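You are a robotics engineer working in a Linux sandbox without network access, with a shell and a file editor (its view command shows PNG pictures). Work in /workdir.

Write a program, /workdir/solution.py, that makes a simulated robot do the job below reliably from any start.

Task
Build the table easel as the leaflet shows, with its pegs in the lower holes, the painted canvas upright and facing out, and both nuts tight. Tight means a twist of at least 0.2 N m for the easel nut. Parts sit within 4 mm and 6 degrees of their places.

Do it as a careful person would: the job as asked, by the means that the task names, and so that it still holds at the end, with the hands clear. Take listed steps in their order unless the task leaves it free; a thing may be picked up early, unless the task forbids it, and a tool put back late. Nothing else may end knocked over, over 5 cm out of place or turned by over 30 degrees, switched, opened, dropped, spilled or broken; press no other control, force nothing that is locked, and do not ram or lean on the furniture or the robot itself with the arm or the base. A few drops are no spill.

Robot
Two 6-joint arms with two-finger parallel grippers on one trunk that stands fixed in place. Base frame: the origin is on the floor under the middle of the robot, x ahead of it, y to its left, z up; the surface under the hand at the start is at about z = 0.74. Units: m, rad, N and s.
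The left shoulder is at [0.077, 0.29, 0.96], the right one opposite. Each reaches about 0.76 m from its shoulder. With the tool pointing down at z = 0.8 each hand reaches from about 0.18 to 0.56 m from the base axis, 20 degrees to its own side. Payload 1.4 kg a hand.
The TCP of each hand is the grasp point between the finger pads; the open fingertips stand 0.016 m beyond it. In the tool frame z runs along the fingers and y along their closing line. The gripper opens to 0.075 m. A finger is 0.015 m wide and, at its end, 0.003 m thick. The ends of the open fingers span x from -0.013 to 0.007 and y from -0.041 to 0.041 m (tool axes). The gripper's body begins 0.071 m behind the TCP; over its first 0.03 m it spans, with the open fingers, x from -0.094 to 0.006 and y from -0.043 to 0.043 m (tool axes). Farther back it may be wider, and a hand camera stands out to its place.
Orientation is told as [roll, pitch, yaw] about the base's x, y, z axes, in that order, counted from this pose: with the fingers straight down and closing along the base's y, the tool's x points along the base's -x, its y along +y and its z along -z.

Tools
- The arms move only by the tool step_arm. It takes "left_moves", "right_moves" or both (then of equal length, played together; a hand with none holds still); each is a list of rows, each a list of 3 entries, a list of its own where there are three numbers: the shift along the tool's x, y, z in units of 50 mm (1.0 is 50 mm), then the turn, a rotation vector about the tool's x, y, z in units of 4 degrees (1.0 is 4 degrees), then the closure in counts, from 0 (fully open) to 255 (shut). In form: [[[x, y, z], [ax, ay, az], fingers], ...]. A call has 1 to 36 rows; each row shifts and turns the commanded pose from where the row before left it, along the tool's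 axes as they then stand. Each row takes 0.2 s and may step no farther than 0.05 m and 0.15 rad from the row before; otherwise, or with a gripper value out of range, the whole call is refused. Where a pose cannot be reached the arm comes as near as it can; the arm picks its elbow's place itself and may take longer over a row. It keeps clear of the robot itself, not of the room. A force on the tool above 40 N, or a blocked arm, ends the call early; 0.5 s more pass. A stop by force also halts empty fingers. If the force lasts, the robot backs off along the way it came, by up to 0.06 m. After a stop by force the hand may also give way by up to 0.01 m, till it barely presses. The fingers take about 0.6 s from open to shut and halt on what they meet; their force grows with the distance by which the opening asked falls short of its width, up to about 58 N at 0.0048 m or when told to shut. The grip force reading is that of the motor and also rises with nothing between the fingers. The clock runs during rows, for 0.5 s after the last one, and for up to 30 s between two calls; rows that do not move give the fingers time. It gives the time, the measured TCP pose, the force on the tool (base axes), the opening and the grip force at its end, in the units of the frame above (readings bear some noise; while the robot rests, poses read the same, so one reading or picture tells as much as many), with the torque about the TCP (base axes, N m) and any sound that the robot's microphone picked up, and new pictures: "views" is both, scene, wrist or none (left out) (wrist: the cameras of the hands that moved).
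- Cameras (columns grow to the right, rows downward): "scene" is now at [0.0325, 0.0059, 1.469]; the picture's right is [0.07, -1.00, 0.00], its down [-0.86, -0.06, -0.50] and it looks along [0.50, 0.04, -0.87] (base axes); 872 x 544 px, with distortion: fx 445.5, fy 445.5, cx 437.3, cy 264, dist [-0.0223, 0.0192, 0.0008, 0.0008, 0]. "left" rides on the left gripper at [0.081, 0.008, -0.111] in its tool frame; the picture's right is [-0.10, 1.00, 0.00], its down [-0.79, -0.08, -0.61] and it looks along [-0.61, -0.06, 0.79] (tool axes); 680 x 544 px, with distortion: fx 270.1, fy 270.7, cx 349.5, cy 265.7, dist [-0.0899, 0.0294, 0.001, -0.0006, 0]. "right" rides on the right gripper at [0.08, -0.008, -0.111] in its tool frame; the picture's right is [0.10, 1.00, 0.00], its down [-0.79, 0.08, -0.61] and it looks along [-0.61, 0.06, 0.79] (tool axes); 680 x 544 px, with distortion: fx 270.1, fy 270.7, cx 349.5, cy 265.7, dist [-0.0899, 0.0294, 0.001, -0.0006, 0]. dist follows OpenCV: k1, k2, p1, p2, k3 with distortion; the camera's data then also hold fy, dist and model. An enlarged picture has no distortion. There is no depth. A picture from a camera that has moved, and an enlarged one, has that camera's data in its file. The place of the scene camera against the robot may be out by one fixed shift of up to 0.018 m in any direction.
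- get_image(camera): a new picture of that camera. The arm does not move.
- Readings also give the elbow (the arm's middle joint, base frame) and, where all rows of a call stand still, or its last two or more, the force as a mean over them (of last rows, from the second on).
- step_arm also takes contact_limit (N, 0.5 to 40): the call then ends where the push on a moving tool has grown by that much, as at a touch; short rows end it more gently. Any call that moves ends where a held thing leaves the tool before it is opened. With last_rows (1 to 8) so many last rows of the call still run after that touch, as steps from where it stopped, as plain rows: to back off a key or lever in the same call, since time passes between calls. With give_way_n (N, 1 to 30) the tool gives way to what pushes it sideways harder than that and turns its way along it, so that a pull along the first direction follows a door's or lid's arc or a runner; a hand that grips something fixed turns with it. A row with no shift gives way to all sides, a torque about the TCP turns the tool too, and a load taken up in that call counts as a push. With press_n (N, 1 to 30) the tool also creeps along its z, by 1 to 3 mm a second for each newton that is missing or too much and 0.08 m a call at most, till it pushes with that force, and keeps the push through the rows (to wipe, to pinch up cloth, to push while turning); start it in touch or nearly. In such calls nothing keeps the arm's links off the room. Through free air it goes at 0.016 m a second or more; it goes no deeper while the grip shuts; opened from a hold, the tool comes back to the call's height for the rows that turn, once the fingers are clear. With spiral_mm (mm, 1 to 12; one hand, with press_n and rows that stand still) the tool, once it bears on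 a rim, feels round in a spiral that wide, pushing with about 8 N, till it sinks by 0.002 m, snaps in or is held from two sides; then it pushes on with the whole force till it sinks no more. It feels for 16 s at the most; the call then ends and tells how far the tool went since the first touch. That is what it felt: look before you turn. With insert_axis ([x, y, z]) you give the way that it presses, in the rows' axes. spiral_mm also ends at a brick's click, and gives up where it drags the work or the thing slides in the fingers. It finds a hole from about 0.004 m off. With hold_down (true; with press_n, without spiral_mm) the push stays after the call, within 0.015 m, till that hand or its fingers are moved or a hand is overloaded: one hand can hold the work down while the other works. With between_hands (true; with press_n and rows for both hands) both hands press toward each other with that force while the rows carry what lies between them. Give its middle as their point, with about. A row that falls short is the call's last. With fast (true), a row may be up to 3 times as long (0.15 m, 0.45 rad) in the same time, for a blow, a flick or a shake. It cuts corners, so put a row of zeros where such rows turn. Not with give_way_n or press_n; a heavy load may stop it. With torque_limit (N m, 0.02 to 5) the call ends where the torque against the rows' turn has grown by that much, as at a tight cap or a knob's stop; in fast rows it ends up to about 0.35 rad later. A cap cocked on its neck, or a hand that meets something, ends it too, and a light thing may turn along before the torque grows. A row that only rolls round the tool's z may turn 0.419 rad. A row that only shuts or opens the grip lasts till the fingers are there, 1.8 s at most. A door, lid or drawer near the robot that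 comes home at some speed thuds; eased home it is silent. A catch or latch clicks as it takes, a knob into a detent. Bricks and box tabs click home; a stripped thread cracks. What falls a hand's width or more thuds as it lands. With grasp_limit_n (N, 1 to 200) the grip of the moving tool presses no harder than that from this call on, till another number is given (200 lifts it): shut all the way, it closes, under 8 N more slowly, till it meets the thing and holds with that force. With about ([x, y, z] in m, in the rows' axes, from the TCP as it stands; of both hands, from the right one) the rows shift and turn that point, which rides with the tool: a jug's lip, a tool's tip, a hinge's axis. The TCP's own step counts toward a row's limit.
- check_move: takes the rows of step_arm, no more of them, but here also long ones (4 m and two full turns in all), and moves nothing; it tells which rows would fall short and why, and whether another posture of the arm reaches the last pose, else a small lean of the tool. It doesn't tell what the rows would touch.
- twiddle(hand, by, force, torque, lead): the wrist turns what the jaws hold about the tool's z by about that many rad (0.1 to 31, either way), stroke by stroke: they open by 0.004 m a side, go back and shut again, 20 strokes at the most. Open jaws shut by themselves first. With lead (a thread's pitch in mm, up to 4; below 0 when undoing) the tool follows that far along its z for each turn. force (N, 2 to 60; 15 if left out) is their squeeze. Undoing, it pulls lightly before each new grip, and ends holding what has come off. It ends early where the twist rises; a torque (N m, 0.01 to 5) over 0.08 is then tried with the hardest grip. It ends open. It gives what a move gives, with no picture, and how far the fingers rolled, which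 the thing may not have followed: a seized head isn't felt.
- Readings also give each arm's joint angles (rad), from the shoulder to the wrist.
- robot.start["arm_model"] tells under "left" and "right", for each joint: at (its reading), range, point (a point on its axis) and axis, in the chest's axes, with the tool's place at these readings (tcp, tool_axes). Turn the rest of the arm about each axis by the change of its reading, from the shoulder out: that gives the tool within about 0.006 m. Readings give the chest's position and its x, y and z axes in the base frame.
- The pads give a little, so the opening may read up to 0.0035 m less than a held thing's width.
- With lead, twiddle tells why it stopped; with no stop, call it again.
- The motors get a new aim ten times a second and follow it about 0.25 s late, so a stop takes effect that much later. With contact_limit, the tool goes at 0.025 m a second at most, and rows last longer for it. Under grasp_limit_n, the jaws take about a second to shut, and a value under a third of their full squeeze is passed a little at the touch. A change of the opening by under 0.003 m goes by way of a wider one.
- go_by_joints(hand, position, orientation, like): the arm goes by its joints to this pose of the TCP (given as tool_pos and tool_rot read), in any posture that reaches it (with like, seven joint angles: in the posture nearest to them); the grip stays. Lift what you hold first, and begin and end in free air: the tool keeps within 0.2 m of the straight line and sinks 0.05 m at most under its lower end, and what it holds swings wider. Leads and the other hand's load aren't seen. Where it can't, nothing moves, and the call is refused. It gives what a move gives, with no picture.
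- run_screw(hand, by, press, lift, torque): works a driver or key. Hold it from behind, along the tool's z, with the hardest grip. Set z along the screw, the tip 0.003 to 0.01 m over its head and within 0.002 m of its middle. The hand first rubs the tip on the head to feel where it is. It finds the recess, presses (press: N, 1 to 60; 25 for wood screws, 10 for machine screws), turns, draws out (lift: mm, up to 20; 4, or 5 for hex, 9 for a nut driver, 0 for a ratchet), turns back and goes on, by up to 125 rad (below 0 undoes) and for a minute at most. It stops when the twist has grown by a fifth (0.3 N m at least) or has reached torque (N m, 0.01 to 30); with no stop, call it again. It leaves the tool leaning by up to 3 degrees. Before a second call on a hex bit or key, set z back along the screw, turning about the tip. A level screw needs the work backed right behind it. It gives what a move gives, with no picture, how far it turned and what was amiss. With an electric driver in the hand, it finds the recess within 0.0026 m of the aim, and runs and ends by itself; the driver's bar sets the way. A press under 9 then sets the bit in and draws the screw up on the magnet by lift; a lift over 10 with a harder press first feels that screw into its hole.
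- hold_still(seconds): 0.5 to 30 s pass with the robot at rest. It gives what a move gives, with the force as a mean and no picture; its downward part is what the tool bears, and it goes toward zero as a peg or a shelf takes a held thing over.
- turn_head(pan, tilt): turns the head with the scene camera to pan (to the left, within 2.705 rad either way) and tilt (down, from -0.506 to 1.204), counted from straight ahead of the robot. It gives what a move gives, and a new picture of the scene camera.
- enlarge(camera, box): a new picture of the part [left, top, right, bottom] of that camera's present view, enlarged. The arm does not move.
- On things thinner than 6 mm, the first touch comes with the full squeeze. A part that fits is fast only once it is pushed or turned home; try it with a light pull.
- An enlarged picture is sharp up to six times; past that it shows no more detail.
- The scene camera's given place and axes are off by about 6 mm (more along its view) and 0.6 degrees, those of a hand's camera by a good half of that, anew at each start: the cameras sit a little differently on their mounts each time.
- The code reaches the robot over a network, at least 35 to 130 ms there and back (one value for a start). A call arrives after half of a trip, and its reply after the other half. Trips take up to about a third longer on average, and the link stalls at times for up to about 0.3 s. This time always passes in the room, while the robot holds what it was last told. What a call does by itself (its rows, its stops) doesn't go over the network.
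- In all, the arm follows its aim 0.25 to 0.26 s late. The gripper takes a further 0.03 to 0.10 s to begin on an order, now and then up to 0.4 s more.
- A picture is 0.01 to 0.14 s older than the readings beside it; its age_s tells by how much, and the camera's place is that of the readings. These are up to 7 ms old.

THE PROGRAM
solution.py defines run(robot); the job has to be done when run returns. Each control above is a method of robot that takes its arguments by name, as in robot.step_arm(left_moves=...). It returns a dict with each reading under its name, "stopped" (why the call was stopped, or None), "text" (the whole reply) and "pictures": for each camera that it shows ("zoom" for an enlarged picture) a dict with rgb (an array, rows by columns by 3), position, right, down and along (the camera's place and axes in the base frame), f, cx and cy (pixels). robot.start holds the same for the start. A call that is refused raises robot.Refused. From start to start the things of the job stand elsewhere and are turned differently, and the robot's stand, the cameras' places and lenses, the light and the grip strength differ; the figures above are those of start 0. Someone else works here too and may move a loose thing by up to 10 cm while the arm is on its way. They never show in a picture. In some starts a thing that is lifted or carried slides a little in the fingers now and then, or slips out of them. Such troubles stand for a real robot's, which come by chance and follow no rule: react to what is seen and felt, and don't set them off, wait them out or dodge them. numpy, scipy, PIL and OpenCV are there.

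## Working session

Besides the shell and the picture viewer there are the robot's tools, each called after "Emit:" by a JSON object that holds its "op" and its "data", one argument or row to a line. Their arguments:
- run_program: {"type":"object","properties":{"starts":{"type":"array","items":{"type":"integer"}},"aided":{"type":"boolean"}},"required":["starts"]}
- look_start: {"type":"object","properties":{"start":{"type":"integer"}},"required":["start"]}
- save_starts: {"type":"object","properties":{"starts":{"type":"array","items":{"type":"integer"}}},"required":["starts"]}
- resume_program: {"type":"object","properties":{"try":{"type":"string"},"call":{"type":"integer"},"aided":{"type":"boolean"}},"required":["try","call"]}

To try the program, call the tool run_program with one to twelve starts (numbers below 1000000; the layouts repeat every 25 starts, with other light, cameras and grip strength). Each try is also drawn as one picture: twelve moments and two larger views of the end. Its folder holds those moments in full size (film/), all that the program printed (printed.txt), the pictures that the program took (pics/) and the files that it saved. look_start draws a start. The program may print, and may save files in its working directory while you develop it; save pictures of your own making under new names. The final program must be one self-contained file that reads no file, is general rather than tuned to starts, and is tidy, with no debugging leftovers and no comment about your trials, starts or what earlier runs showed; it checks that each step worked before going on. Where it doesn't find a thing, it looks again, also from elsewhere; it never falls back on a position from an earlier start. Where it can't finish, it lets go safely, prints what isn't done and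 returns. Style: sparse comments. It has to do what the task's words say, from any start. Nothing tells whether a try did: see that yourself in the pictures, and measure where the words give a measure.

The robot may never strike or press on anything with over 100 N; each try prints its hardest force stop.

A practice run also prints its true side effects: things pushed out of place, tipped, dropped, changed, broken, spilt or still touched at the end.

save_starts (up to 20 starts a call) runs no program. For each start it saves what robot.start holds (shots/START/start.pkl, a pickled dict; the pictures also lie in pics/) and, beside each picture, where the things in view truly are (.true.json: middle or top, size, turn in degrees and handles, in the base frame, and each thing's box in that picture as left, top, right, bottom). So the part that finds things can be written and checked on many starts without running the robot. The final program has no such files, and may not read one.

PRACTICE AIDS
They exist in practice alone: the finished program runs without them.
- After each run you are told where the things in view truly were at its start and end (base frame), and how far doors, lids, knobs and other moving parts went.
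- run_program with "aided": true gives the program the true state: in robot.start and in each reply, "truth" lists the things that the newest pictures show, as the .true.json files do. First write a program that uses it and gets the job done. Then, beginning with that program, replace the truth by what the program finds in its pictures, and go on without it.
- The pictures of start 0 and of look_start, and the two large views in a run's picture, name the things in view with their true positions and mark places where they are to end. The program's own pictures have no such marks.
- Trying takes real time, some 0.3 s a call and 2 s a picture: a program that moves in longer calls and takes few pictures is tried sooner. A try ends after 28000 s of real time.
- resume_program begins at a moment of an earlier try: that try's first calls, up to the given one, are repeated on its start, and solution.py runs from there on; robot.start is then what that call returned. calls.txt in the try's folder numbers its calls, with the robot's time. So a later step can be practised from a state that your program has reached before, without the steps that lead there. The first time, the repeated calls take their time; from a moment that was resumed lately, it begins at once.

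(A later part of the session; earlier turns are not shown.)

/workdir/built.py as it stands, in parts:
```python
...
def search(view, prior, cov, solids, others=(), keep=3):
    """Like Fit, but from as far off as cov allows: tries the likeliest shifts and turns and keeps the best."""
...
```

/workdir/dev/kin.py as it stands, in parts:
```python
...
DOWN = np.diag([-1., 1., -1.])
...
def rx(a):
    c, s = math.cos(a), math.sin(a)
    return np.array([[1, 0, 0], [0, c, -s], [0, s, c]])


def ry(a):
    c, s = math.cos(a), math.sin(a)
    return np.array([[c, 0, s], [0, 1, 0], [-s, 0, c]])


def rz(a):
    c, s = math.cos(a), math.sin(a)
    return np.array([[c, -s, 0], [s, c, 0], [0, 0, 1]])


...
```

```bash
cd /workdir/dev; export OMP_NUM_THREADS=1 OPENBLAS_NUM_THREADS=1; cat > t2.py <<'E'
import glob,re,numpy as np
from kin import *
for d in sorted(glob.glob('/workdir/runs/0[234]*_start*')):
    try:L=open(d+'/log.txt').read().split('\n')
    except:continue
    R=None
    for i,l in enumerate(L):
        w=l.split()
        if len(w)>3 and w[2]=='drag':cur=w
        if len(w)>3 and w[2]=='dragged':
            R=R or open(d+'/replies.txt').read()
            m=re.search(r'--- %s step_arm\n.*?%s_tool_rot: (\[.*?\])'%(w[0],cur[4]),R,re.S);e=eval(m.group(1))
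            M=rz(e[2])@ry(e[1])@rx(e[0])@DOWN
            nx=next((x for x in L[i+1:i+3] if ' lies ' in x or 'found' in x),'')
            print(d[-12:],cur[3],cur[5],'z-comp x %.2f y %.2f z %.2f'%tuple(M[2]),' '.join(w[3:7]),'|',nx[8:90])
E
python t2.py
```

```text
s/036_start1 foot 3 z-comp x -0.06 y 0.70 z -0.71 [ 3.2652 -1.1233 0.6321] |  lies [-3.4 8.8 -0.1|0.2 -0.1 -2.2]
s/036_start1 ledge 5 z-comp x -0.35 y 0.29 z -0.89 [-20.2667 -10.3151 -20.8891] [-1.8 |  found [('ledge', array([0.5833, 0.3406, 0.7657]))] missing []
/036_start10 ledge 2 z-comp x -0.03 y -0.56 z -0.83 [2.8256 0.6014 0.4055] [2.6 |  lies [1.6 -23.7 -1.5|-0.4 -0.0 -13.3]
/036_start10 ledge 2 z-comp x 0.01 y 0.56 z -0.83 [ 2.986 -1.6179 0.3394] |  lies [0.4 -15.6 -1.0|-0.4 0.5 -6.6]
/036_start11 ledge 2 z-comp x 0.02 y 0.45 z -0.89 [-2.0274 0.3892 -4.8468] [ |  lies [3.0 25.3 0.0|-0.1 0.3 -16.8]
/036_start11 ledge 2 z-comp x -0.02 y -0.46 z -0.89 [-0.5162 1.632 -3.6566] [2.7 | s lies [4.1 19.6 1.3|1.1 -0.4 -14.8]
/036_start11 ledge 2 z-comp x -0.02 y -0.45 z -0.89 [-0.4085 3.3302 -5.1807] [2.9 | s lies [-5.5 4.6 -0.4|3.4 -3.0 -2.3]
/036_start11 ledge 2 z-comp x -0.29 y 0.34 z -0.89 [-2.9672 -2.5689 -6.5182] [ | s lies [0.0 9.4 0.2|1.2 0.2 -1.9]
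/036_start11 ledge 2 z-comp x -0.28 y 0.34 z -0.90 [-4.7217 1.5362 -7.7271] [2.9 | s lies [-4.0 -0.6 1.5|0.9 -0.1 -0.3]
/036_start11 ledge 2 z-comp x -0.27 y 0.33 z -0.91 [ -7.8216 4.7092 -11.2402] | s lies [-8.6 -4.6 1.1|3.0 3.5 -1.7]
/036_start11 ledge 2 z-comp x -0.28 y 0.35 z -0.89 [-0.5965 4.1036 -4.1474] [1.4 | s lies [-7.1 -1.0 -0.9|-4.3 4.1 -0.2]
/036_start11 ledge 2 z-comp x -0.28 y 0.37 z -0.88 [4.1353 2.2241 1.6959] [2.7 | s lies [-5.2 3.0 -1.1|0.3 0.7 -0.5]
/036_start11 ledge 2 z-comp x -0.28 y 0.37 z -0.88 [4.6345 3.4334 1.1716] [1.5 | s lies [-6.4 4.3 -1.2|0.2 0.6 -2.1]
/036_start11 ledge 2 z-comp x -0.27 y 0.38 z -0.88 [3.9656 6.5314 1.0287] [0.6 | s lies [-13.8 -3.2 -1.3|0.3 0.7 0.7]
/036_start11 ledge 2 z-comp x -0.29 y 0.38 z -0.88 [6.1789 2.8065 2.5033] [2. | s lies [-9.1 5.4 -0.8|0.0 0.4 -1.3]
/036_start11 ledge 2 z-comp x -0.28 y 0.32 z -0.91 [-11.5747 3.8712 -7.1018] [0.6 | s lies [-19.1 1.0 -0.9|0.0 0.4 1.4]
/036_start11 ledge 2 z-comp x -0.30 y 0.37 z -0.88 [ 5.3668 -0.3256 1.6493] | s lies [-19.4 0.8 -0.9|0.1 0.4 1.7]
/036_start11 ledge 2 z-comp x -0.29 y 0.39 z -0.88 [9.5082 4.345 3.0658] [2.2 | s lies [-13.7 1.8 -0.9|0.1 0.3 0.9]
/036_start11 ledge 2 z-comp x -0.29 y 0.38 z -0.88 [7.3558 3.5872 2.6416] [1.8 | s lies [-12.5 2.2 -0.5|0.3 0.3 0.2]
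s/036_start3 foot 2 z-comp x -0.33 y -0.37 z -0.87 [5.6616 7.0499 2.398 ] | ies [-7.8 -5.1 -0.1|0.2 -0.1 -4.4]
s/036_start3 foot 2 z-comp x 0.03 y 0.50 z -0.86 [ 0.0572 15.9584 1.729 | lies [-7.5 -17.5 -0.1|0.2 0.2 -2.7]
s/036_start3 foot 2 z-comp x 0.03 y 0.51 z -0.86 [-0.2611 15.639 2.3602] [-0.5 | lies [-7.1 -17.0 0.1|0.2 -0.2 -2.9]
s/036_start3 foot 2 z-comp x 0.04 y 0.50 z -0.86 [-0.4361 15.2531 2.2533] [-0.8 |  lies [-7.2 -17.4 0.1|0.1 -0.2 -2.9]
s/036_start3 foot 2 z-comp x 0.03 y 0.50 z -0.86 [ 0.0813 14.306 2.2196] |  lies [-7.0 -17.0 -0.0|0.2 -0.2 -2.9]
s/036_start3 foot 2 z-comp x 0.02 y 0.50 z -0.87 [-0.4668 9.5097 2.1697] [-0.1 |  lies [-4.3 -11.5 0.2|0.2 0.1 -2.5]
s/036_start3 foot 2 z-comp x 0.02 y 0.50 z -0.87 [-1.4954 15.9654 2.2518] [-0.3 |  lies [-7.2 -17.2 0.2|0.1 0.0 -2.8]
s/036_start3 foot 2 z-comp x 0.02 y 0.50 z -0.87 [-1.2399 11.9208 2.2385] [-1. |  lies [-5.6 -14.2 0.4|0.6 0.3 -2.5]
s/036_start3 foot 2 z-comp x -0.00 y -0.49 z -0.87 [1.0197 5.2406 1.6436] [-2.4 |  lies [-1.6 -4.6 -0.0|0.0 -0.4 -3.3]
s/036_start3 foot 2 z-comp x -0.49 y 0.03 z -0.87 [ 0.1003 11.716 2.7583] |  lies [-5.2 -12.2 -0.6|0.1 -0.0 -3.0]
s/036_start3 foot 2 z-comp x -0.49 y 0.01 z -0.87 [ 0.618 10.0815 2.9724] |  lies [-4.7 -10.3 0.1|0.0 -0.1 -3.0]
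s/036_start3 foot 2 z-comp x -0.48 y 0.03 z -0.88 [ 0.5783 14.3726 3.1013] |  lies [-6.7 -16.8 0.4|0.6 0.4 -3.3]
s/036_start3 foot 2 z-comp x -0.48 y 0.02 z -0.87 [ 1.5337 11.7948 3.1571] |  lies [-5.6 -12.9 0.5|0.3 -0.2 -3.3]
s/036_start3 foot 2 z-comp x -0.53 y 0.01 z -0.85 [8.6109 4.112 2.7928] [ |  lies [-10.1 0.4 0.3|0.5 0.1 -3.5]
s/036_start3 foot 2 z-comp x -0.48 y -0.05 z -0.87 [-13.412 -7.7762 3.0157] [-4.5 |  lies [13.6 2.9 0.2|0.5 -0.1 5.9]
s/036_start3 foot 2 z-comp x -0.50 y -0.03 z -0.87 [-6.6024 -6.5447 3.0729] [-3.3 |  lies [8.4 3.6 0.3|0.6 0.3 3.1]
s/036_start3 foot 2 z-comp x -0.52 y 0.02 z -0.85 [8.7926 3.8122 3.1221] [3.6 |  lies [-10.7 0.6 0.5|0.4 -0.2 -4.3]
s/036_start3 foot 2 z-comp x -0.52 y 0.01 z -0.85 [7.1684 3.7368 2.9398] [2.8 |  lies [-8.5 1.7 0.3|0.4 -0.2 -2.9]
s/036_start3 foot 2 z-comp x -0.48 y -0.04 z -0.88 [-11.3577 -5.5742 2.5258] [-3.7 |  lies [11.7 1.9 0.2|0.5 0.2 4.7]
s/036_start3 foot 2 z-comp x -0.48 y -0.04 z -0.88 [-14.9974 -7.5619 3.1902] [-4.5 |  lies [14.3 2.1 0.6|0.5 -0.4 5.7]
s/036_start3 foot 2 z-comp x -0.49 y -0.04 z -0.87 [-10.2846 -8.4123 3.0451] [-3.7 |  lies [9.6 4.3 0.6|0.5 -0.1 5.5]
s/036_start3 foot 2 z-comp x -0.33 y 0.40 z -0.85 [8.283 4.218 1.6152] [ |  lies [-11.3 1.3 0.1|0.2 -0.1 -3.6]
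s/036_start3 foot 2 z-comp x -0.48 y -0.05 z -0.88 [-10.531 -7.6399 3.2183] [-4.7 |  lies [12.2 2.5 0.4|0.5 0.2 5.7]
s/036_start3 foot 2 z-comp x -0.33 y 0.40 z -0.86 [3.8957 3.9412 1.8049] [ |  lies [-8.3 0.8 0.1|0.2 -1.3 -1.8]
s/036_start3 foot 2 z-comp x -0.48 y -0.04 z -0.88 [-9.4187 -6.9991 2.6548] [-3.5 | s lies [8.9 2.4 -0.0|0.3 0.2 5.2]
s/036_start3 foot 2 z-comp x -0.34 y 0.36 z -0.87 [-3.9312 -5.8522 2.05 ] | s lies [5.8 3.0 0.2|0.8 -0.4 3.8]
s/036_start3 foot 2 z-comp x -0.00 y 0.51 z -0.86 [2.3618 2.8569 0.3728] [ | s lies [-8.0 -0.2 0.1|-0.2 -0.4 0.0]
s/036_start3 foot 2 z-comp x -0.35 y 0.37 z -0.86 [-2.3836 -7.7209 2.3023] [-1.7 | s lies [7.5 6.0 0.2|-0.1 -0.5 1.6]
s/036_start3 foot 2 z-comp x -0.33 y 0.40 z -0.85 [6.4857 3.4306 1.8523] [ | s lies [-9.3 2.0 0.2|0.4 -0.9 -3.0]
s/036_start3 foot 2 z-comp x -0.48 y -0.04 z -0.87 [-10.9649 -7.8811 2.7171] [-3.3 | s lies [10.3 0.8 -0.1|0.2 0.3 5.7]
s/036_start3 foot 2 z-comp x -0.33 y 0.40 z -0.86 [5.818 4.5403 2.1286] [ | s lies [-10.0 3.7 0.5|0.7 -0.5 -2.3]
s/036_start3 foot 2 z-comp x -0.48 y -0.06 z -0.87 [-13.3128 -8.0019 2.5669] [-4. | s lies [13.3 -2.0 -0.0|-0.0 0.7 6.5]
s/036_start3 foot 2 z-comp x -0.47 y -0.05 z -0.88 [-14.7461 -8.3841 2.3786] [-4.6 | s lies [13.7 -1.9 -0.0|0.1 0.3 6.3]
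s/036_start3 foot 2 z-comp x -0.48 y -0.05 z -0.87 [-12.593 -7.3813 2.444 ] | s lies [10.6 0.5 -0.3|0.2 0.3 5.9]
s/036_start3 foot 2 z-comp x -0.36 y 0.36 z -0.86 [ -3.4565 -11.796 1.9006] | s lies [11.9 9.1 -0.2|0.4 -0.0 6.0]
s/036_start3 foot 2 z-comp x -0.36 y 0.37 z -0.86 [-2.097 -8.0243 1.8002] [-2.2 | s lies [7.8 5.9 0.1|0.1 -0.3 2.2]
s/036_start3 foot 2 z-comp x -0.33 y 0.40 z -0.86 [5.0983 3.0338 1.806 ] | s lies [-8.9 3.0 0.1|0.7 0.0 -1.1]
s/036_start3 foot 2 z-comp x -0.49 y -0.03 z -0.87 [-9.5062 -5.7199 2.5955] [-3.9 | s lies [10.4 -0.5 -0.3|0.2 0.2 5.4]
s/036_start3 foot 2 z-comp x -0.33 y 0.40 z -0.85 [6.639 4.4507 1.9178] [2.4 | s lies [-9.7 4.4 -0.0|0.5 -0.2 -2.4]
s/036_start3 foot 2 z-comp x -0.50 y -0.05 z -0.86 [-7.1089 -9.5482 2.4819] [-0.8 | 3s lies [11.7 6.0 0.1|-0.2 0.7 5.1]
s/036_start3 foot 2 z-comp x -0.51 y -0.04 z -0.86 [-4.1099 -7.7888 2.2591] [-2.3 | 1s lies [9.0 6.0 -0.2|0.2 -0.1 2.3]
s/036_start3 foot 2 z-comp x -0.53 y 0.03 z -0.85 [11.9944 4.2677 2.9423] [3.1 | 6s lies [-11.6 5.2 0.1|0.1 -0.0 -5.1]
s/036_start3 foot 2 z-comp x -0.52 y 0.00 z -0.85 [7.4551 2.5221 2.7294] [1.9 | 3s lies [-7.6 3.3 0.5|-0.0 0.2 -1.3]
s/036_start3 foot 2 z-comp x -0.49 y -0.05 z -0.87 [-9.6506 -6.2461 2.1571] [-3. | 2s lies [10.3 -2.5 -0.2|-0.1 0.5 4.9]
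s/036_start3 foot 2 z-comp x -0.48 y -0.05 z -0.87 [-12.5866 -7.9257 2.1271] [-3.7 | 0s lies [14.1 -2.9 0.1|0.1 0.2 6.1]
s/036_start3 foot 2 z-comp x -0.51 y -0.05 z -0.86 [ -4.1447 -10.8273 2.275 | 7s lies [9.7 6.8 -0.5|0.3 0.0 3.2]
s/036_start3 foot 2 z-comp x -0.53 y 0.02 z -0.85 [11.2727 4.6383 2.7485] [1.9 | 6s lies [-10.7 5.3 0.2|0.1 0.2 -4.2]
s/036_start3 foot 2 z-comp x -0.53 y 0.01 z -0.85 [11.652 4.3385 2.4718] [1.4 | 3s lies [-10.9 5.8 0.1|0.1 0.2 -4.8]
s/036_start3 foot 2 z-comp x -0.48 y -0.05 z -0.88 [-14.8633 -6.9053 1.9673] [-3.8 | 2s lies [13.6 -3.5 -0.3|-0.1 0.4 6.2]
s/036_start3 foot 2 z-comp x -0.48 y -0.04 z -0.88 [-11.4601 -7.4926 1.7953] [-3.9 | 9s lies [11.8 -2.1 -0.0|0.0 0.1 5.6]
s/036_start3 foot 2 z-comp x -0.53 y 0.02 z -0.85 [11.7167 3.7417 2.2448] [2. | 6s lies [-10.4 6.4 0.0|0.0 0.3 -4.2]
s/036_start3 foot 2 z-comp x -0.50 y -0.04 z -0.86 [-5.7551 -8.3638 2.1983] [-1.9 | 4s lies [9.1 5.0 -0.0|-0.0 1.1 3.1]
s/036_start3 foot 2 z-comp x -0.53 y 0.01 z -0.85 [8.8877 3.8167 2.7339] [3.5 | 0s lies [-9.3 5.1 0.5|0.0 0.3 -3.0]
s/036_start3 foot 2 z-comp x -0.49 y -0.03 z -0.87 [-9.3473 -6.5837 2.2457] [-3.6 | 6s lies [9.1 -1.6 -0.1|0.0 0.3 5.1]
s/036_start3 foot 2 z-comp x -0.52 y 0.01 z -0.86 [7.162 3.8056 2.1405] [2.8 | 5s lies [-8.9 5.0 -0.1|0.0 0.6 -2.3]
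s/036_start3 foot 2 z-comp x -0.50 y -0.05 z -0.86 [ -6.667 -11.2341 2.1948] | 3s lies [11.6 4.7 -0.2|-0.1 0.4 4.6]
s/036_start3 foot 2 z-comp x -0.50 y -0.05 z -0.86 [-6.614 -9.4502 2.052 ] | 0s lies [9.9 5.6 -0.2|-0.1 0.5 3.2]
s/036_start3 foot 2 z-comp x -0.51 y 0.03 z -0.86 [5.2144 8.4693 2.6055] [0.6 | 8s lies [-10.1 -3.0 0.5|-0.0 0.5 -3.9]
s/036_start3 foot 2 z-comp x -0.50 y -0.04 z -0.86 [-3.8496 -7.861 1.8167] [-1.5 | 5s lies [7.9 6.7 -0.7|0.3 0.2 2.2]
s/036_start3 foot 2 z-comp x -0.33 y 0.41 z -0.85 [9.0746 5.0969 2.1553] [3. | 4s lies [-11.0 5.9 -0.3|0.3 -0.2 -3.7]
s/036_start3 foot 2 z-comp x -0.51 y 0.03 z -0.86 [5.2632 9.8807 2.3842] [-2. | 4s lies [-10.9 -2.0 0.3|0.0 0.5 -4.8]
s/036_start3 foot 2 z-comp x -0.50 y -0.05 z -0.86 [-6.5815 -9.3536 2.0206] [-0.8 | 0s lies [10.5 5.1 -0.2|-0.0 0.4 3.5]
s/036_start3 foot 2 z-comp x -0.53 y 0.01 z -0.85 [10.5276 3.4995 2.4104] [2.2 | 7s lies [-9.8 5.9 0.2|0.0 0.5 -3.5]
s/036_start3 foot 2 z-comp x -0.50 y -0.05 z -0.86 [ -6.0637 -10.6967 1.8521] | 6s lies [11.0 5.8 -0.1|-0.1 0.6 4.5]
s/036_start3 foot 2 z-comp x -0.53 y 0.01 z -0.85 [9.1415 4.0996 1.9027] [ | 3s lies [-10.1 5.7 -0.3|0.1 0.7 -2.9]
s/036_start3 foot 2 z-comp x -0.50 y -0.04 z -0.86 [ -5.6812 -10.3704 1.7075] | 0s lies [10.3 5.4 -0.4|0.0 0.9 4.0]
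s/036_start3 foot 2 z-comp x -0.50 y -0.04 z -0.86 [-5.6934 -8.5082 1.9291] [-2.2 | 5s lies [9.3 4.5 -0.1|-0.1 1.1 3.0]
s/036_start3 foot 2 z-comp x -0.51 y 0.04 z -0.86 [ 7.5204 11.328 2.9904] | 2s lies [-13.8 -3.9 0.3|0.2 0.6 -6.2]
s/036_start3 foot 2 z-comp x -0.51 y 0.03 z -0.86 [ 6.3232 10.4105 2.7508] | 9s lies [-11.4 -2.4 -0.2|0.3 -0.1 -5.2]
s/036_start3 foot 2 z-comp x -0.52 y 0.02 z -0.85 [10.2959 4.7595 2.3754] [2.1 | 4s lies [-9.8 6.3 0.3|-0.0 0.3 -3.9]
s/036_start3 foot 2 z-comp x -0.51 y -0.04 z -0.86 [-3.81 -5.9774 2.0081] [-1.2 | 1s lies [8.1 4.5 -0.7|0.3 0.2 1.9]
s/036_start3 foot 2 z-comp x -0.51 y 0.03 z -0.86 [4.1776 8.9104 3.1276] [0.2 | 6s lies [-9.6 -1.8 0.1|0.2 0.0 -4.7]
s/036_start3 foot 2 z-comp x -0.52 y 0.01 z -0.85 [9.6 3.4438 2.4484] [ | 2s lies [-8.8 5.1 0.3|-0.1 0.5 -3.0]
s/036_start3 foot 2 z-comp x -0.50 y -0.05 z -0.86 [-5.8535 -8.9525 1.881 ] | 0s lies [10.2 5.2 -0.4|-0.0 0.6 3.2]
s/036_start3 foot 2 z-comp x -0.51 y 0.03 z -0.86 [7.3565 8.374 2.3162] [-1.1 | 6s lies [-9.8 -0.3 -0.0|0.0 0.4 -5.6]
s/036_start3 foot 2 z-comp x -0.50 y -0.04 z -0.86 [-5.0463 -7.0747 2.167 ] | 4s lies [8.6 5.4 -0.7|0.2 0.3 2.6]
s/036_start3 foot 2 z-comp x -0.53 y 0.01 z -0.85 [8.9059 3.8329 2.8074] [1.9 | 9s lies [-9.9 5.0 0.2|0.2 -0.1 -3.5]
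s/036_start3 foot 2 z-comp x -0.50 y -0.04 z -0.86 [-5.5901 -8.499 2.6271] [-3.2 | 9s lies [8.9 5.7 -0.5|0.3 0.3 2.6]
s/036_start3 foot 2 z-comp x -0.51 y 0.02 z -0.86 [5.265 8.2674 3.0151] [-1.2 | 8s lies [-9.5 -1.3 -0.3|0.3 -0.1 -4.5]
s/036_start3 foot 2 z-comp x -0.51 y -0.05 z -0.86 [-3.1661 -8.4838 2.3534] [-1.6 | 7s lies [8.4 6.5 -0.5|0.5 0.3 2.2]
s/036_start3 foot 2 z-comp x -0.33 y 0.41 z -0.85 [7.8477 4.9568 2.0992] [1.9 | 6s lies [-10.2 3.7 0.4|0.4 -0.2 -2.7]
s/036_start3 foot 2 z-comp x -0.53 y 0.02 z -0.85 [10.9834 3.7595 2.885 ] | 5s lies [-10.5 6.0 0.1|0.2 0.3 -4.1]
s/036_start3 foot 2 z-comp x -0.49 y -0.03 z -0.87 [-8.5558 -7.1286 2.6393] [-3.2 | 4s lies [9.1 -0.8 -0.2|0.1 0.5 5.2]
s/036_start3 foot 2 z-comp x -0.52 y 0.01 z -0.85 [7.7277 1.5913 2.6507] [2.4 | 1s lies [-8.1 5.1 0.4|0.1 0.7 -1.6]
s/036_start3 foot 2 z-comp x -0.50 y -0.04 z -0.86 [-5.9072 -8.612 1.8441] [-1.5 | 0s lies [10.0 4.9 -0.2|-0.1 0.8 3.2]
s/036_start3 foot 2 z-comp x -0.51 y -0.05 z -0.86 [-4.3951 -8.0591 1.9882] [-1. | 8s lies [9.3 4.5 -0.3|-0.1 0.9 3.3]
s/036_start3 foot 2 z-comp x -0.51 y 0.03 z -0.86 [6.2522 8.1081 2.9067] [0.3 | 5s lies [-9.7 -1.9 -0.2|0.2 0.1 -5.0]
s/036_start3 foot 2 z-comp x -0.53 y 0.01 z -0.85 [9.697 3.1531 2.4234] [3.5 | 2s lies [-8.8 5.4 -0.1|0.1 0.2 -3.0]
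s/036_start3 foot 2 z-comp x -0.49 y -0.04 z -0.87 [-7.5572 -5.0438 2.2085] [-3.7 | 0s lies [7.7 -1.5 -0.4|0.0 0.3 4.6]
s/036_start3 foot 2 z-comp x -0.52 y 0.01 z -0.85 [7.2156 3.0006 2.1248] [ | 7s lies [-9.4 4.9 -0.0|-0.1 0.6 -2.6]
s/036_start3 foot 2 z-comp x -0.51 y -0.04 z -0.86 [ -4.5805 -10.1547 1.8676] | 7s lies [9.5 5.0 0.1|-0.1 0.4 3.1]
s/036_start3 foot 2 z-comp x -0.53 y 0.02 z -0.85 [10.351 2.8164 1.9184] [2.1 | 4s lies [-8.9 6.5 -0.3|0.1 0.8 -2.3]
s/036_start3 foot 2 z-comp x -0.50 y -0.06 z -0.86 [ -6.5287 -11.018 2.0391] | 3s lies [11.4 4.8 -0.2|0.1 0.3 4.3]
s/036_start3 foot 2 z-comp x -0.50 y -0.04 z -0.86 [-1.1759 -6.5193 2.0867] [-2.1 | 2s lies [6.9 6.3 -0.7|0.2 0.0 1.6]
s/036_start3 foot 2 z-comp x -0.50 y 0.02 z -0.86 [4.939 8.3316 3.1229] [0.3 | 1s lies [-10.1 -3.0 0.4|0.1 0.4 -4.0]
s/036_start3 foot 2 z-comp x -0.53 y 0.01 z -0.85 [8.3731 3.8077 2.3022] [ | 9s lies [-9.0 4.2 0.1|-0.1 0.6 -2.6]
s/036_start3 foot 2 z-comp x -0.48 y -0.04 z -0.87 [-10.084 -5.3532 2.1689] [-3. | 7s lies [8.9 -2.2 -0.0|-0.1 0.3 4.3]
s/036_start3 foot 2 z-comp x -0.53 y 0.02 z -0.85 [10.7884 2.2966 2.1636] [1.9 | 6s lies [-9.9 7.3 -0.2|0.1 0.4 -3.3]
s/036_start3 foot 2 z-comp x -0.51 y -0.05 z -0.86 [-5.5751 -9.4781 2.0097] [-1.8 | 4s lies [10.4 4.7 -0.4|-0.0 0.7 3.9]
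s/036_start3 foot 2 z-comp x -0.52 y 0.01 z -0.86 [8.1414 3.9505 2.1952] [ | 2s lies [-8.5 5.9 -0.4|0.1 -0.0 -1.7]
s/036_start3 foot 2 z-comp x -0.50 y -0.04 z -0.86 [-4.9368 -8.14 2.2159] [-1.2 | 2s lies [9.7 3.9 -0.4|0.1 0.5 2.8]
s/036_start3 foot 2 z-comp x -0.51 y -0.04 z -0.86 [-4.3498 -9.8859 1.484 ] | 9s lies [9.9 6.0 -0.6|0.1 0.4 3.0]
s/036_start3 foot 2 z-comp x -0.51 y 0.02 z -0.86 [5.9888 8.1766 2.0049] [-0.5 | 6s lies [-10.5 -2.1 -0.4|0.1 0.4 -4.6]
s/036_start3 foot 2 z-comp x -0.51 y 0.02 z -0.86 [4.6195 7.695 2.0109] [0.4 | 7s lies [-9.4 -0.7 -0.4|0.1 0.5 -3.5]
s/036_start3 foot 2 z-comp x -0.50 y -0.04 z -0.86 [-4.8033 -9.5712 1.7771] [-0.7 | 5s lies [9.7 4.2 -0.7|-0.1 0.5 2.6]
s/036_start3 foot 2 z-comp x -0.50 y -0.04 z -0.86 [-3.8131 -7.823 1.9647] [-0.8 | 1s lies [7.9 6.4 -0.8|0.2 0.1 1.9]
s/036_start3 foot 2 z-comp x -0.31 y 0.41 z -0.86 [5.551 9.7772 2.0979] [1.2 | 9s lies [-13.7 -4.3 0.5|0.3 -0.3 -6.0]
s/036_start3 foot 2 z-comp x -0.31 y 0.40 z -0.86 [3.023 7.7079 2.1819] [1.4 | 8s lies [-9.8 -2.9 0.1|0.4 -0.1 -3.7]
s/036_start3 foot 2 z-comp x -0.33 y 0.41 z -0.85 [8.169 4.63 2.2237] [2. | 8s lies [-10.0 6.4 -0.5|0.4 0.1 -2.9]
s/036_start3 foot 2 z-comp x -0.51 y -0.04 z -0.86 [-3.996 -8.9322 2.2642] [-1.9 | 8s lies [10.2 5.5 -0.2|0.1 0.5 3.6]
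< truncated lines 130-972 >
...s lies [0.7 -9.1 0.2|0.0 0.3 1.2]
s/036_start7 foot 2 z-comp x -0.37 y -0.40 z -0.84 [ 4.126 -2.7859 0.4615] | 742s lies [-1.2 8.7 -0.1|0.0 0.1 -0.6]
s/036_start7 foot 2 z-comp x -0.36 y -0.36 z -0.86 [-7.044 3.0544 0.3776] [-2.9 | 779s lies [1.1 -9.8 0.1|-0.0 0.2 1.1]
s/036_start7 foot 2 z-comp x -0.37 y -0.39 z -0.84 [ 2.7452 -2.2054 0.3333] | 818s lies [-0.2 7.6 -0.2|-0.1 0.1 -0.1]
s/036_start7 foot 2 z-comp x -0.36 y -0.36 z -0.86 [-7.2875 3.3927 0.4541] [-2.9 | 856s lies [0.2 -8.1 0.1|0.0 0.2 1.0]
s/036_start7 foot 2 z-comp x -0.37 y -0.40 z -0.84 [ 4.3834 -2.9043 0.3972] | 893s lies [-0.7 9.2 0.1|-0.0 0.3 -0.5]
s/036_start7 foot 2 z-comp x -0.36 y -0.36 z -0.86 [-4.3848 6.7026 0.3173] [-2.1 | 931s lies [-3.0 -9.3 -0.1|-0.0 0.1 -2.4]
s/036_start7 foot 2 z-comp x -0.37 y -0.40 z -0.84 [ 3.7378 -2.2128 0.5955] | 968s lies [-1.3 9.1 -0.1|-0.1 -0.0 -0.6]
s/036_start7 foot 2 z-comp x -0.31 y 0.41 z -0.86 [-6.3486 -6.3114 1.1194] [-2.4 | 004s lies [8.7 -2.3 -0.4|0.5 0.0 5.5]
s/036_start7 foot 2 z-comp x -0.37 y -0.36 z -0.86 [-3.6388 6.5905 0.5724] [-2.3 | 041s lies [-3.0 -8.4 0.1|-0.1 0.2 -2.3]
s/036_start7 foot 2 z-comp x -0.37 y -0.39 z -0.84 [ 1.9939 -1.8604 0.4125] | 078s lies [-0.5 6.8 -0.2|-0.1 0.1 -0.4]
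s/036_start7 foot 2 z-comp x -0.36 y -0.36 z -0.86 [-6.8262 2.9812 0.2944] [-2.9 | 114s lies [0.8 -8.0 0.0|-0.0 0.2 0.9]
s/036_start7 foot 2 z-comp x -0.37 y -0.39 z -0.84 [ 2.1925 -1.669 0.4083] | 151s lies [-0.8 6.0 0.1|-0.0 0.2 -0.6]
s/036_start7 foot 2 z-comp x -0.04 y -0.48 z -0.87 [-7.4178 2.0495 -0.3674] [-2.5 | 188s lies [1.2 -6.9 0.4|0.2 0.1 0.8]
s/036_start7 foot 2 z-comp x -0.37 y -0.39 z -0.84 [ 4.3119 -3.1627 0.4606] | 224s lies [-0.6 8.1 0.1|-0.1 -0.0 -0.5]
s/036_start7 foot 2 z-comp x -0.29 y 0.41 z -0.87 [-5.9863 4.1343 0.9035] [-3.5 | 261s lies [-0.8 -9.2 0.0|0.4 -0.2 1.2]
s/036_start7 foot 2 z-comp x -0.37 y -0.39 z -0.84 [ 3.3013 -2.6062 0.5135] | 297s lies [-0.2 7.8 0.0|-0.1 0.2 -0.4]
s/036_start7 foot 2 z-comp x -0.05 y -0.50 z -0.87 [-2.7042 3.7424 -0.4055] [-1.7 | 334s lies [-0.9 -4.7 0.4|0.1 0.0 -2.7]
s/036_start7 foot 2 z-comp x -0.37 y -0.39 z -0.84 [ 2.9501 -2.2659 0.4546] | 372s lies [-0.6 6.9 -0.2|-0.1 0.1 0.2]
s/036_start7 foot 2 z-comp x -0.01 y -0.48 z -0.88 [-15.0182 -6.3994 -0.6553] [-3.5 | 407s lies [13.2 -5.8 -0.1|0.1 0.0 6.0]
s/036_start7 foot 2 z-comp x -0.01 y -0.49 z -0.87 [-14.7872 -6.4462 -0.4088] [-1.6 | 444s lies [13.1 -5.6 0.1|0.1 0.1 5.9]
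s/036_start7 foot 2 z-comp x -0.02 y -0.49 z -0.87 [-10.8307 -5.2914 -0.8417] [-2.3 | 480s lies [8.7 -3.0 0.1|0.0 0.2 4.2]
s/036_start7 foot 2 z-comp x -0.37 y -0.40 z -0.84 [ 2.7677 -2.759 0.3559] | 517s lies [-0.0 7.0 -0.0|-0.0 0.1 -0.4]
s/036_start7 foot 2 z-comp x -0.29 y 0.41 z -0.86 [-6.0534 4.1832 0.7361] [-3.4 | 553s lies [-0.5 -9.9 -0.1|0.7 -0.2 1.2]
s/036_start7 foot 2 z-comp x -0.29 y 0.41 z -0.86 [-5.1196 3.7892 1.0192] [-3.8 | 590s lies [-1.3 -7.5 0.0|0.3 -0.0 1.2]
s/036_start7 foot 2 z-comp x -0.37 y -0.40 z -0.84 [ 4.6547 -3.1603 0.2899] | 627s lies [-1.2 9.2 -0.0|-0.1 0.1 -0.8]
s/036_start7 foot 2 z-comp x -0.37 y -0.36 z -0.86 [-3.1558 6.1547 0.4955] [-3.1 | 665s lies [-2.9 -6.3 0.0|-0.1 0.2 -2.5]
s/036_start7 foot 2 z-comp x -0.37 y -0.39 z -0.84 [ 2.882 -2.6832 0.5187] | 702s lies [0.1 6.7 -0.0|-0.1 -0.2 -0.2]
s/036_start7 foot 2 z-comp x -0.37 y -0.39 z -0.84 [ 3.5475 -2.7692 0.5866] | 738s lies [-0.5 7.7 0.0|-0.0 0.0 -0.5]
s/036_start7 foot 2 z-comp x -0.29 y 0.41 z -0.87 [-7.3325 4.9412 0.6913] [-4.7 | 775s lies [-0.3 -11.4 -0.2|0.5 -0.1 1.0]
s/036_start7 foot 2 z-comp x 0.06 y 0.51 z -0.86 [-6.1119 11.5864 -0.0435] [-1.8 | 812s lies [-6.1 -17.9 -0.0|0.0 -0.3 -2.5]
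s/036_start7 foot 2 z-comp x -0.05 y -0.49 z -0.87 [-3.1671 3.7047 -0.5948] [-2.8 | 852s lies [-0.9 -4.2 0.2|0.1 0.2 -2.5]
s/036_start7 foot 2 z-comp x -0.36 y -0.40 z -0.84 [ 1.6921 -5.164 0.1351] | 888s lies [2.6 9.7 -0.1|-0.1 0.2 1.0]
s/036_start7 foot 2 z-comp x -0.31 y -0.37 z -0.88 [-15.4705 -7.9134 -0.2853] [-4.9 | 925s lies [13.2 -4.9 -0.1|-0.0 0.2 6.2]
s/036_start7 foot 2 z-comp x -0.33 y -0.37 z -0.87 [-11.2563 -6.2563 -0.0044] [-4.3 | 962s lies [8.7 -1.4 0.0|-0.0 0.3 5.1]
s/036_start7 foot 2 z-comp x -0.33 y -0.37 z -0.87 [-13.3508 -7.4116 -0.0236] [-3.4 | 999s lies [13.3 -4.6 0.0|0.1 0.1 6.2]
s/036_start7 foot 2 z-comp x -0.37 y -0.39 z -0.84 [ 2.9202 -2.7491 0.3532] | 036s lies [-1.1 9.1 -0.0|-0.0 0.1 -0.5]
s/036_start7 foot 2 z-comp x -0.04 y -0.49 z -0.87 [-7.2432 2.0959 -0.5933] [-3.7 | 073s lies [1.3 -7.3 0.2|0.1 0.1 1.1]
s/036_start7 foot 2 z-comp x -0.37 y -0.39 z -0.84 [ 3.3785 -2.4819 0.2181] | 111s lies [-0.5 7.2 -0.0|0.0 0.2 -0.6]
s/036_start7 foot 2 z-comp x -0.04 y -0.48 z -0.87 [-6.9971 2.6355 -0.8502] [-2.4 | 148s lies [1.1 -6.7 0.3|0.2 0.1 1.0]
s/036_start7 foot 2 z-comp x -0.37 y -0.39 z -0.84 [ 3.3854 -3.1728 0.4067] | 185s lies [-0.7 8.6 0.1|0.0 0.1 -0.5]
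s/036_start7 foot 2 z-comp x -0.04 y -0.48 z -0.88 [-7.8886 2.6956 -0.5672] [-3. | 225s lies [1.5 -6.9 0.3|0.2 0.1 0.8]
s/036_start7 foot 2 z-comp x -0.37 y -0.39 z -0.84 [ 2.8022 -1.9327 0.4582] | 262s lies [-0.4 7.1 -0.1|-0.0 0.0 -0.3]
s/036_start7 foot 2 z-comp x -0.04 y -0.49 z -0.87 [-6.5972 1.8031 -0.7246] [-3. | 300s lies [0.9 -6.5 0.3|0.2 0.2 0.8]
s/036_start7 foot 2 z-comp x -0.37 y -0.40 z -0.84 [ 3.6123 -2.8357 0.1634] | 336s lies [-0.3 6.9 -0.1|0.0 -0.1 -0.5]
s/036_start7 foot 2 z-comp x -0.06 y -0.52 z -0.85 [ 3.4489 -1.3324 -0.5995] | 373s lies [-1.8 7.8 0.1|0.0 0.2 -0.4]
s/036_start7 foot 2 z-comp x -0.47 y 0.04 z -0.88 [-14.7558 8.4056 1.1967] [-4.5 | 410s lies [2.1 -17.1 0.3|0.0 0.4 1.0]
s/036_start7 foot 2 z-comp x -0.29 y 0.41 z -0.87 [-6.6851 4.8877 0.4855] [-3.2 | 446s lies [-0.3 -9.5 -0.0|0.6 -0.1 0.7]
s/036_start7 foot 2 z-comp x -0.37 y -0.36 z -0.86 [-2.4165 6.4413 0.5673] [-2.1 | 483s lies [-3.4 -7.3 0.2|-0.2 0.3 -2.5]
s/036_start7 foot 2 z-comp x -0.37 y -0.39 z -0.84 [ 3.7431 -3.4411 0.5726] | 520s lies [-0.6 8.7 0.2|-0.0 0.0 -0.6]
s/036_start7 foot 2 z-comp x -0.37 y -0.39 z -0.84 [ 3.0555 -1.9614 0.4858] | 557s lies [0.0 7.0 -0.1|-0.0 -0.0 -0.3]
s/036_start7 foot 2 z-comp x -0.47 y 0.04 z -0.88 [-15.898 8.9061 1.0962] [-5.3 | 594s lies [2.2 -19.4 0.1|0.1 0.1 0.8]
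s/036_start7 foot 2 z-comp x -0.48 y 0.04 z -0.88 [-12.359 6.4995 0.9679] [-4. | 629s lies [1.3 -14.5 -0.1|0.1 0.4 0.9]
s/036_start7 foot 2 z-comp x -0.35 y -0.35 z -0.87 [-7.698 2.6559 0.431 ] | 665s lies [1.9 -8.4 -0.0|0.1 0.1 0.9]
s/036_start7 foot 2 z-comp x -0.34 y -0.37 z -0.87 [-10.9 -6.4487 0.2141] [-2.9 | 703s lies [9.7 -3.0 0.1|-0.1 0.2 5.3]
s/036_start7 foot 2 z-comp x -0.37 y -0.39 z -0.84 [ 2.2098 -2.3535 0.4687] | 739s lies [-0.2 7.2 -0.1|-0.0 0.0 -0.5]
s/036_start7 foot 2 z-comp x 0.03 y 0.52 z -0.86 [-4.271 4.3002 -0.4574] [-3.3 | 777s lies [-1.6 -7.9 -0.1|0.1 -0.6 1.0]
s/036_start7 foot 2 z-comp x -0.37 y -0.40 z -0.84 [ 4.6327 -2.208 0.5195] | 816s lies [-0.6 8.2 0.0|-0.0 0.2 -0.4]
s/036_start7 foot 2 z-comp x 0.06 y 0.52 z -0.85 [-0.9346 15.2995 -0.1467] [-1.4 | 854s lies [-11.8 -10.9 -0.2|0.1 -0.3 -5.0]
s/036_start7 foot 2 z-comp x -0.06 y -0.50 z -0.87 [ 0.3936 5.8842 -0.2637] | 892s lies [-3.5 -2.0 0.1|0.0 0.2 -4.2]
s/036_start7 foot 2 z-comp x -0.36 y -0.40 z -0.84 [ 0.919 -5.4073 0.2887] | 929s lies [3.2 9.1 0.0|-0.0 0.1 1.1]
s/036_start7 foot 2 z-comp x 0.01 y 0.52 z -0.85 [-3.4649 -4.5875 -0.7949] [-2.6 | 967s lies [2.1 0.6 1.1|-0.2 -5.4 3.8]
s/036_start7 foot 2 z-comp x -0.38 y -0.40 z -0.84 [3.9745 0.1744 0.5451] [2.1 | 005s lies [-4.6 6.8 0.3|0.1 0.9 -1.0]
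s/036_start7 foot 2 z-comp x -0.06 y -0.50 z -0.87 [ 0.9465 5.5594 -0.2925] | 042s lies [-4.7 -3.8 -0.0|0.0 0.1 -4.5]
s/036_start7 foot 2 z-comp x -0.33 y -0.37 z -0.87 [-14.3824 -7.6924 0.0463] [-3.3 | 078s lies [13.4 -5.6 0.0|0.0 0.0 6.0]
s/036_start7 foot 2 z-comp x -0.33 y -0.37 z -0.87 [-11.8381 -7.2971 -0.0259] [-4.1 | 115s lies [10.9 -3.9 0.0|-0.0 0.1 5.6]
s/036_start7 foot 2 z-comp x -0.37 y -0.40 z -0.84 [ 4.4119 -2.9362 0.3458] | 153s lies [-1.4 9.7 0.1|-0.1 0.1 -0.8]
s/036_start7 foot 2 z-comp x 0.04 y 0.51 z -0.86 [-5.8942 5.5875 -0.3995] [-2.9 | 192s lies [-1.4 -7.3 0.1|0.2 -0.2 1.2]
s/036_start7 foot 2 z-comp x -0.37 y -0.39 z -0.84 [ 4.0218 -2.3209 0.5251] | 230s lies [-1.4 7.8 0.0|-0.1 0.3 -0.7]
s/036_start7 foot 2 z-comp x -0.05 y -0.49 z -0.87 [-3.8932 4.9727 -0.4445] [-0.8 | 267s lies [-1.0 -5.9 0.3|0.2 -0.0 -2.8]
s/036_start7 foot 2 z-comp x -0.37 y -0.40 z -0.84 [ 3.1657 -2.6198 0.3805] | 306s lies [-0.3 7.1 -0.1|-0.1 -0.1 -0.4]
s/036_start7 foot 2 z-comp x -0.01 y -0.48 z -0.87 [-16.036 -6.5222 -0.4429] [-3.6 | 342s lies [13.2 -5.6 0.3|0.1 0.1 6.1]
s/036_start7 foot 2 z-comp x -0.01 y -0.48 z -0.87 [-13.9868 -4.99 -0.2546] [-2.5 | 380s lies [12.4 -5.8 0.2|0.1 0.1 5.3]
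s/036_start7 foot 2 z-comp x -0.01 y -0.49 z -0.87 [-13.0728 -5.3607 -0.5192] [-2.8 | 417s lies [13.2 -5.6 0.4|0.0 0.1 6.1]
/037_start13 ledge 20 z-comp x -0.03 y -0.47 z -0.88 [ 1.4421 -4.0868 2.1031] |  lies [9.1 -5.9 0.7|-0.5 -0.0 -1.2]
/037_start17 foot 6 z-comp x 0.00 y 0.49 z -0.87 [1.2738 0.3717 1.0761] [1.2 | lies [16.8 2.3 0.4|0.3 0.1 -5.6]
/037_start22 ledge 3 z-comp x -0.29 y 0.45 z -0.85 [1.1328 2.3428 0.982 ] |  lies [-4.7 2.1 0.4|0.6 0.3 -0.1]
/037_start22 ledge 3 z-comp x -0.28 y 0.45 z -0.85 [-0.5077 5.6082 1.3335] [-0.9 |  lies [-8.2 2.8 0.1|1.2 -0.2 0.2]
/037_start22 ledge 3 z-comp x -0.27 y 0.45 z -0.85 [-2.35 6.6257 0.5571] [-0.9 |  lies [11.4 -5.6 -0.8|0.7 -0.1 -0.5]
/037_start22 ledge 3 z-comp x -0.28 y 0.45 z -0.85 [-0.8792 2.3751 -0.3206] [0.6 | s lies [12.3 -3.8 -1.4|0.8 0.2 -2.0]
/037_start22 ledge 3 z-comp x -0.28 y 0.45 z -0.85 [-0.3279 5.5371 1.1068] [0.2 | s lies [9.2 -7.0 -2.6|-1.1 1.1 -0.5]
/037_start22 ledge 3 z-comp x -0.29 y 0.45 z -0.85 [-1.1659 1.9824 0.4331] [-1.4 | s lies [-12.9 2.3 -0.6|1.0 -0.3 -0.7]
/037_start22 ledge 3 z-comp x -0.29 y 0.44 z -0.85 [-0.6625 0.7005 0.1908] [-1. | 2s lies [10.8 -5.9 -1.8|-1.8 0.6 -2.9]
/037_start22 ledge 3 z-comp x -0.29 y 0.44 z -0.85 [0.1764 1.8186 1.1929] [-0.6 | 5s lies [8.5 -5.3 -2.0|-1.1 0.8 -0.6]
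/037_start22 ledge 3 z-comp x -0.29 y 0.45 z -0.85 [1.7815 2.8214 1.5295] [-2.1 | 9s lies [4.8 -7.4 0.4|-1.3 -0.5 -1.1]
042_start100 ledge 21 z-comp x 0.00 y 0.47 z -0.88 [ 4.3668 1.7031 -6.3338] |  found [('ledge', array([0.6569, 0.5712, 0.7514]))] missing []
042_start100 ledge 6 z-comp x -0.02 y -0.46 z -0.89 [ 2.5588 4.2231 -2.0183] |  found [('upright', array([0.3847, 0.348 , 0.7622])), ('upright', array([0.3348, 0
042_start100 ledge 3 z-comp x -0.02 y -0.41 z -0.91 [-13.706 0.2939 -12.2521] [-2.1 |  found [('ledge', array([0.6013, 0.5906, 0.7521]))] missing []
042_start100 ledge 3 z-comp x 0.00 y -0.46 z -0.89 [ 4.9071 -2.905 1.9916] |  found [('ledge', array([0.5973, 0.5943, 0.7516]))] missing []
042_start100 ledge 3 z-comp x 0.00 y -0.46 z -0.89 [ 4.0215 -2.8183 2.3806] |  found [] missing ['ledge']
042_start106 head 18 z-comp x -0.02 y 0.50 z -0.87 [ -4.2516 0.527 -11.2138] | found [('head', array([0.6994, 0.1583, 0.7548]))] missing []
042_start106 head 18 z-comp x 0.01 y -0.49 z -0.87 [ -3.303 0.5511 -13.2831] |  found [('head', array([0.7056, 0.1652, 0.7509]))] missing []
042_start106 head 17 z-comp x 0.02 y -0.50 z -0.87 [ -1.242 -0.1914 -12.7613] |  found [('upright', array([0.4526, 0.2273, 0.7603])), ('upright', array([0.4025, 0
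042_start106 head 11 z-comp x -0.02 y 0.80 z -0.60 [ 1.2725 -0.3285 0.4397] | s lies [-6.3 -26.4 -1.8|-1.6 2.6 -20.4]
042_start106 head 3 z-comp x 0.01 y -0.65 z -0.76 [ -7.4401 -2.3276 -16.8481] | s lies [-8.3 -19.9 -0.3|-4.4 1.7 -8.5]
042_start106 head 3 z-comp x 0.02 y -0.66 z -0.75 [-3.2005 -0.0055 -7.5243] [0.1 | s found [('head', array([0.7381, 0.4013, 0.7484]))] missing []
042_start110 rail 11 z-comp x 0.00 y 0.90 z -0.44 [ -6.3511 -1.3842 -18.2618] |  found [('rail', array([ 0.7577, -0.1261,  0.7502]))] missing []
042_start110 rail 9 z-comp x 0.00 y 0.90 z -0.44 [ -9.8274 1.269 -18.9589] |  found [('rail', array([ 0.7566, -0.124 ,  0.7509]))] missing []
042_start110 rail 10 z-comp x 0.00 y 0.90 z -0.44 [ -7.8568 -0.3529 -17.9059] |  found [('rail', array([ 0.7559, -0.1239,  0.7504]))] missing []
042_start110 rail 9 z-comp x 0.01 y 0.90 z -0.44 [ -9.595 3.1023 -18.3381] |  found [('rail', array([ 0.7559, -0.1239,  0.7494]))] missing []
042_start110 rail 11 z-comp x 0.00 y 0.90 z -0.44 [ -8.0502 -0.0209 -17.3466] |  found [('rail', array([ 0.7533, -0.1236,  0.75  ]))] missing []
042_start110 rail 10 z-comp x 0.00 y 0.90 z -0.44 [ -7.7442 0.168 -17.5637] |  found [('rail', array([ 0.7539, -0.1233,  0.7494]))] missing []
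042_start110 rail 11 z-comp x 0.00 y 0.90 z -0.44 [ -8.1263 0.9514 -16.6653] |  found [('rail', array([ 0.7514, -0.121 ,  0.7496]))] missing []
042_start110 rail 9 z-comp x 0.00 y 0.90 z -0.44 [-10.4909 3.2074 -18.1494] [-1. |  found [('rail', array([ 0.7508, -0.1204,  0.7496]))] missing []
042_start110 rail 9 z-comp x 0.01 y 0.90 z -0.44 [-10.644 3.3953 -18.1315] [-1.8 |  found [('rail', array([ 0.7506, -0.1195,  0.7493]))] missing []
042_start110 rail 10 z-comp x 0.00 y 0.90 z -0.44 [ -8.0492 0.8136 -17.3245] |  found [('rail', array([ 0.751 , -0.1189,  0.7498]))] missing []
042_start110 rail 10 z-comp x 0.00 y 0.90 z -0.44 [ -7.8365 -1.021 -17.8034] |  found [('rail', array([ 0.7504, -0.1182,  0.7495]))] missing []
042_start110 rail 10 z-comp x 0.00 y 0.90 z -0.44 [ -7.3864 -0.9372 -17.3136] |  found [('rail', array([ 0.75  , -0.1182,  0.7502]))] missing []
042_start110 rail 10 z-comp x -0.00 y 0.90 z -0.44 [ -7.3858 -0.3239 -16.7991] | s found [('rail', array([ 0.75  , -0.1175,  0.7503]))] missing []
042_start110 rail 9 z-comp x 0.00 y 0.90 z -0.44 [-11.0857 4.5686 -17.0484] [-2.8 | s found [('rail', array([ 0.7491, -0.1173,  0.7504]))] missing []
042_start110 rail 10 z-comp x 0.01 y 0.90 z -0.43 [ -6.8699 0.013 -16.7029] | s found [('rail', array([ 0.749 , -0.1167,  0.7498]))] missing []
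042_start110 rail 10 z-comp x 0.00 y 0.90 z -0.43 [ -7.5446 -0.0034 -16.0148] | s found [('rail', array([ 0.7476, -0.1161,  0.7497]))] missing []
042_start110 rail 10 z-comp x -0.00 y 0.92 z -0.40 [ -6.2652 3.23 -15.9827] | s found [('rail', array([ 0.7471, -0.1152,  0.7498]))] missing []
042_start110 rail 10 z-comp x 0.00 y 0.92 z -0.40 [ -6.1462 2.5247 -16.6233] | s found [('rail', array([ 0.7477, -0.114 ,  0.7496]))] missing []
042_start110 rail 10 z-comp x -0.00 y 0.92 z -0.40 [ -7.536 -0.3624 -16.1454] | s found [('rail', array([ 0.7475, -0.1132,  0.7496]))] missing []
042_start110 rail 9 z-comp x -0.00 y 0.92 z -0.40 [ -5.582 2.9732 -16.1363] | s found [('rail', array([ 0.747 , -0.1128,  0.75  ]))] missing []
042_start113 ledge 14 z-comp x 0.04 y 0.65 z -0.76 [-0.689 0.7195 -2.5103] [-4.4 |  lies [33.8 -27.7 -1.3|-2.2 0.2 18.9]
042_start113 ledge 7 z-comp x -0.04 y -0.65 z -0.76 [ 2.8928 2.6399 -0.2862] |  lies [-16.5 -7.3 -0.8|-2.0 -0.7 2.2]
042_start117 foot 4 z-comp x -0.00 y -0.50 z -0.86 [ 2.9476 -0.4037 0.3769] | lies [54.5 10.2 0.2|0.1 0.0 27.5]
```

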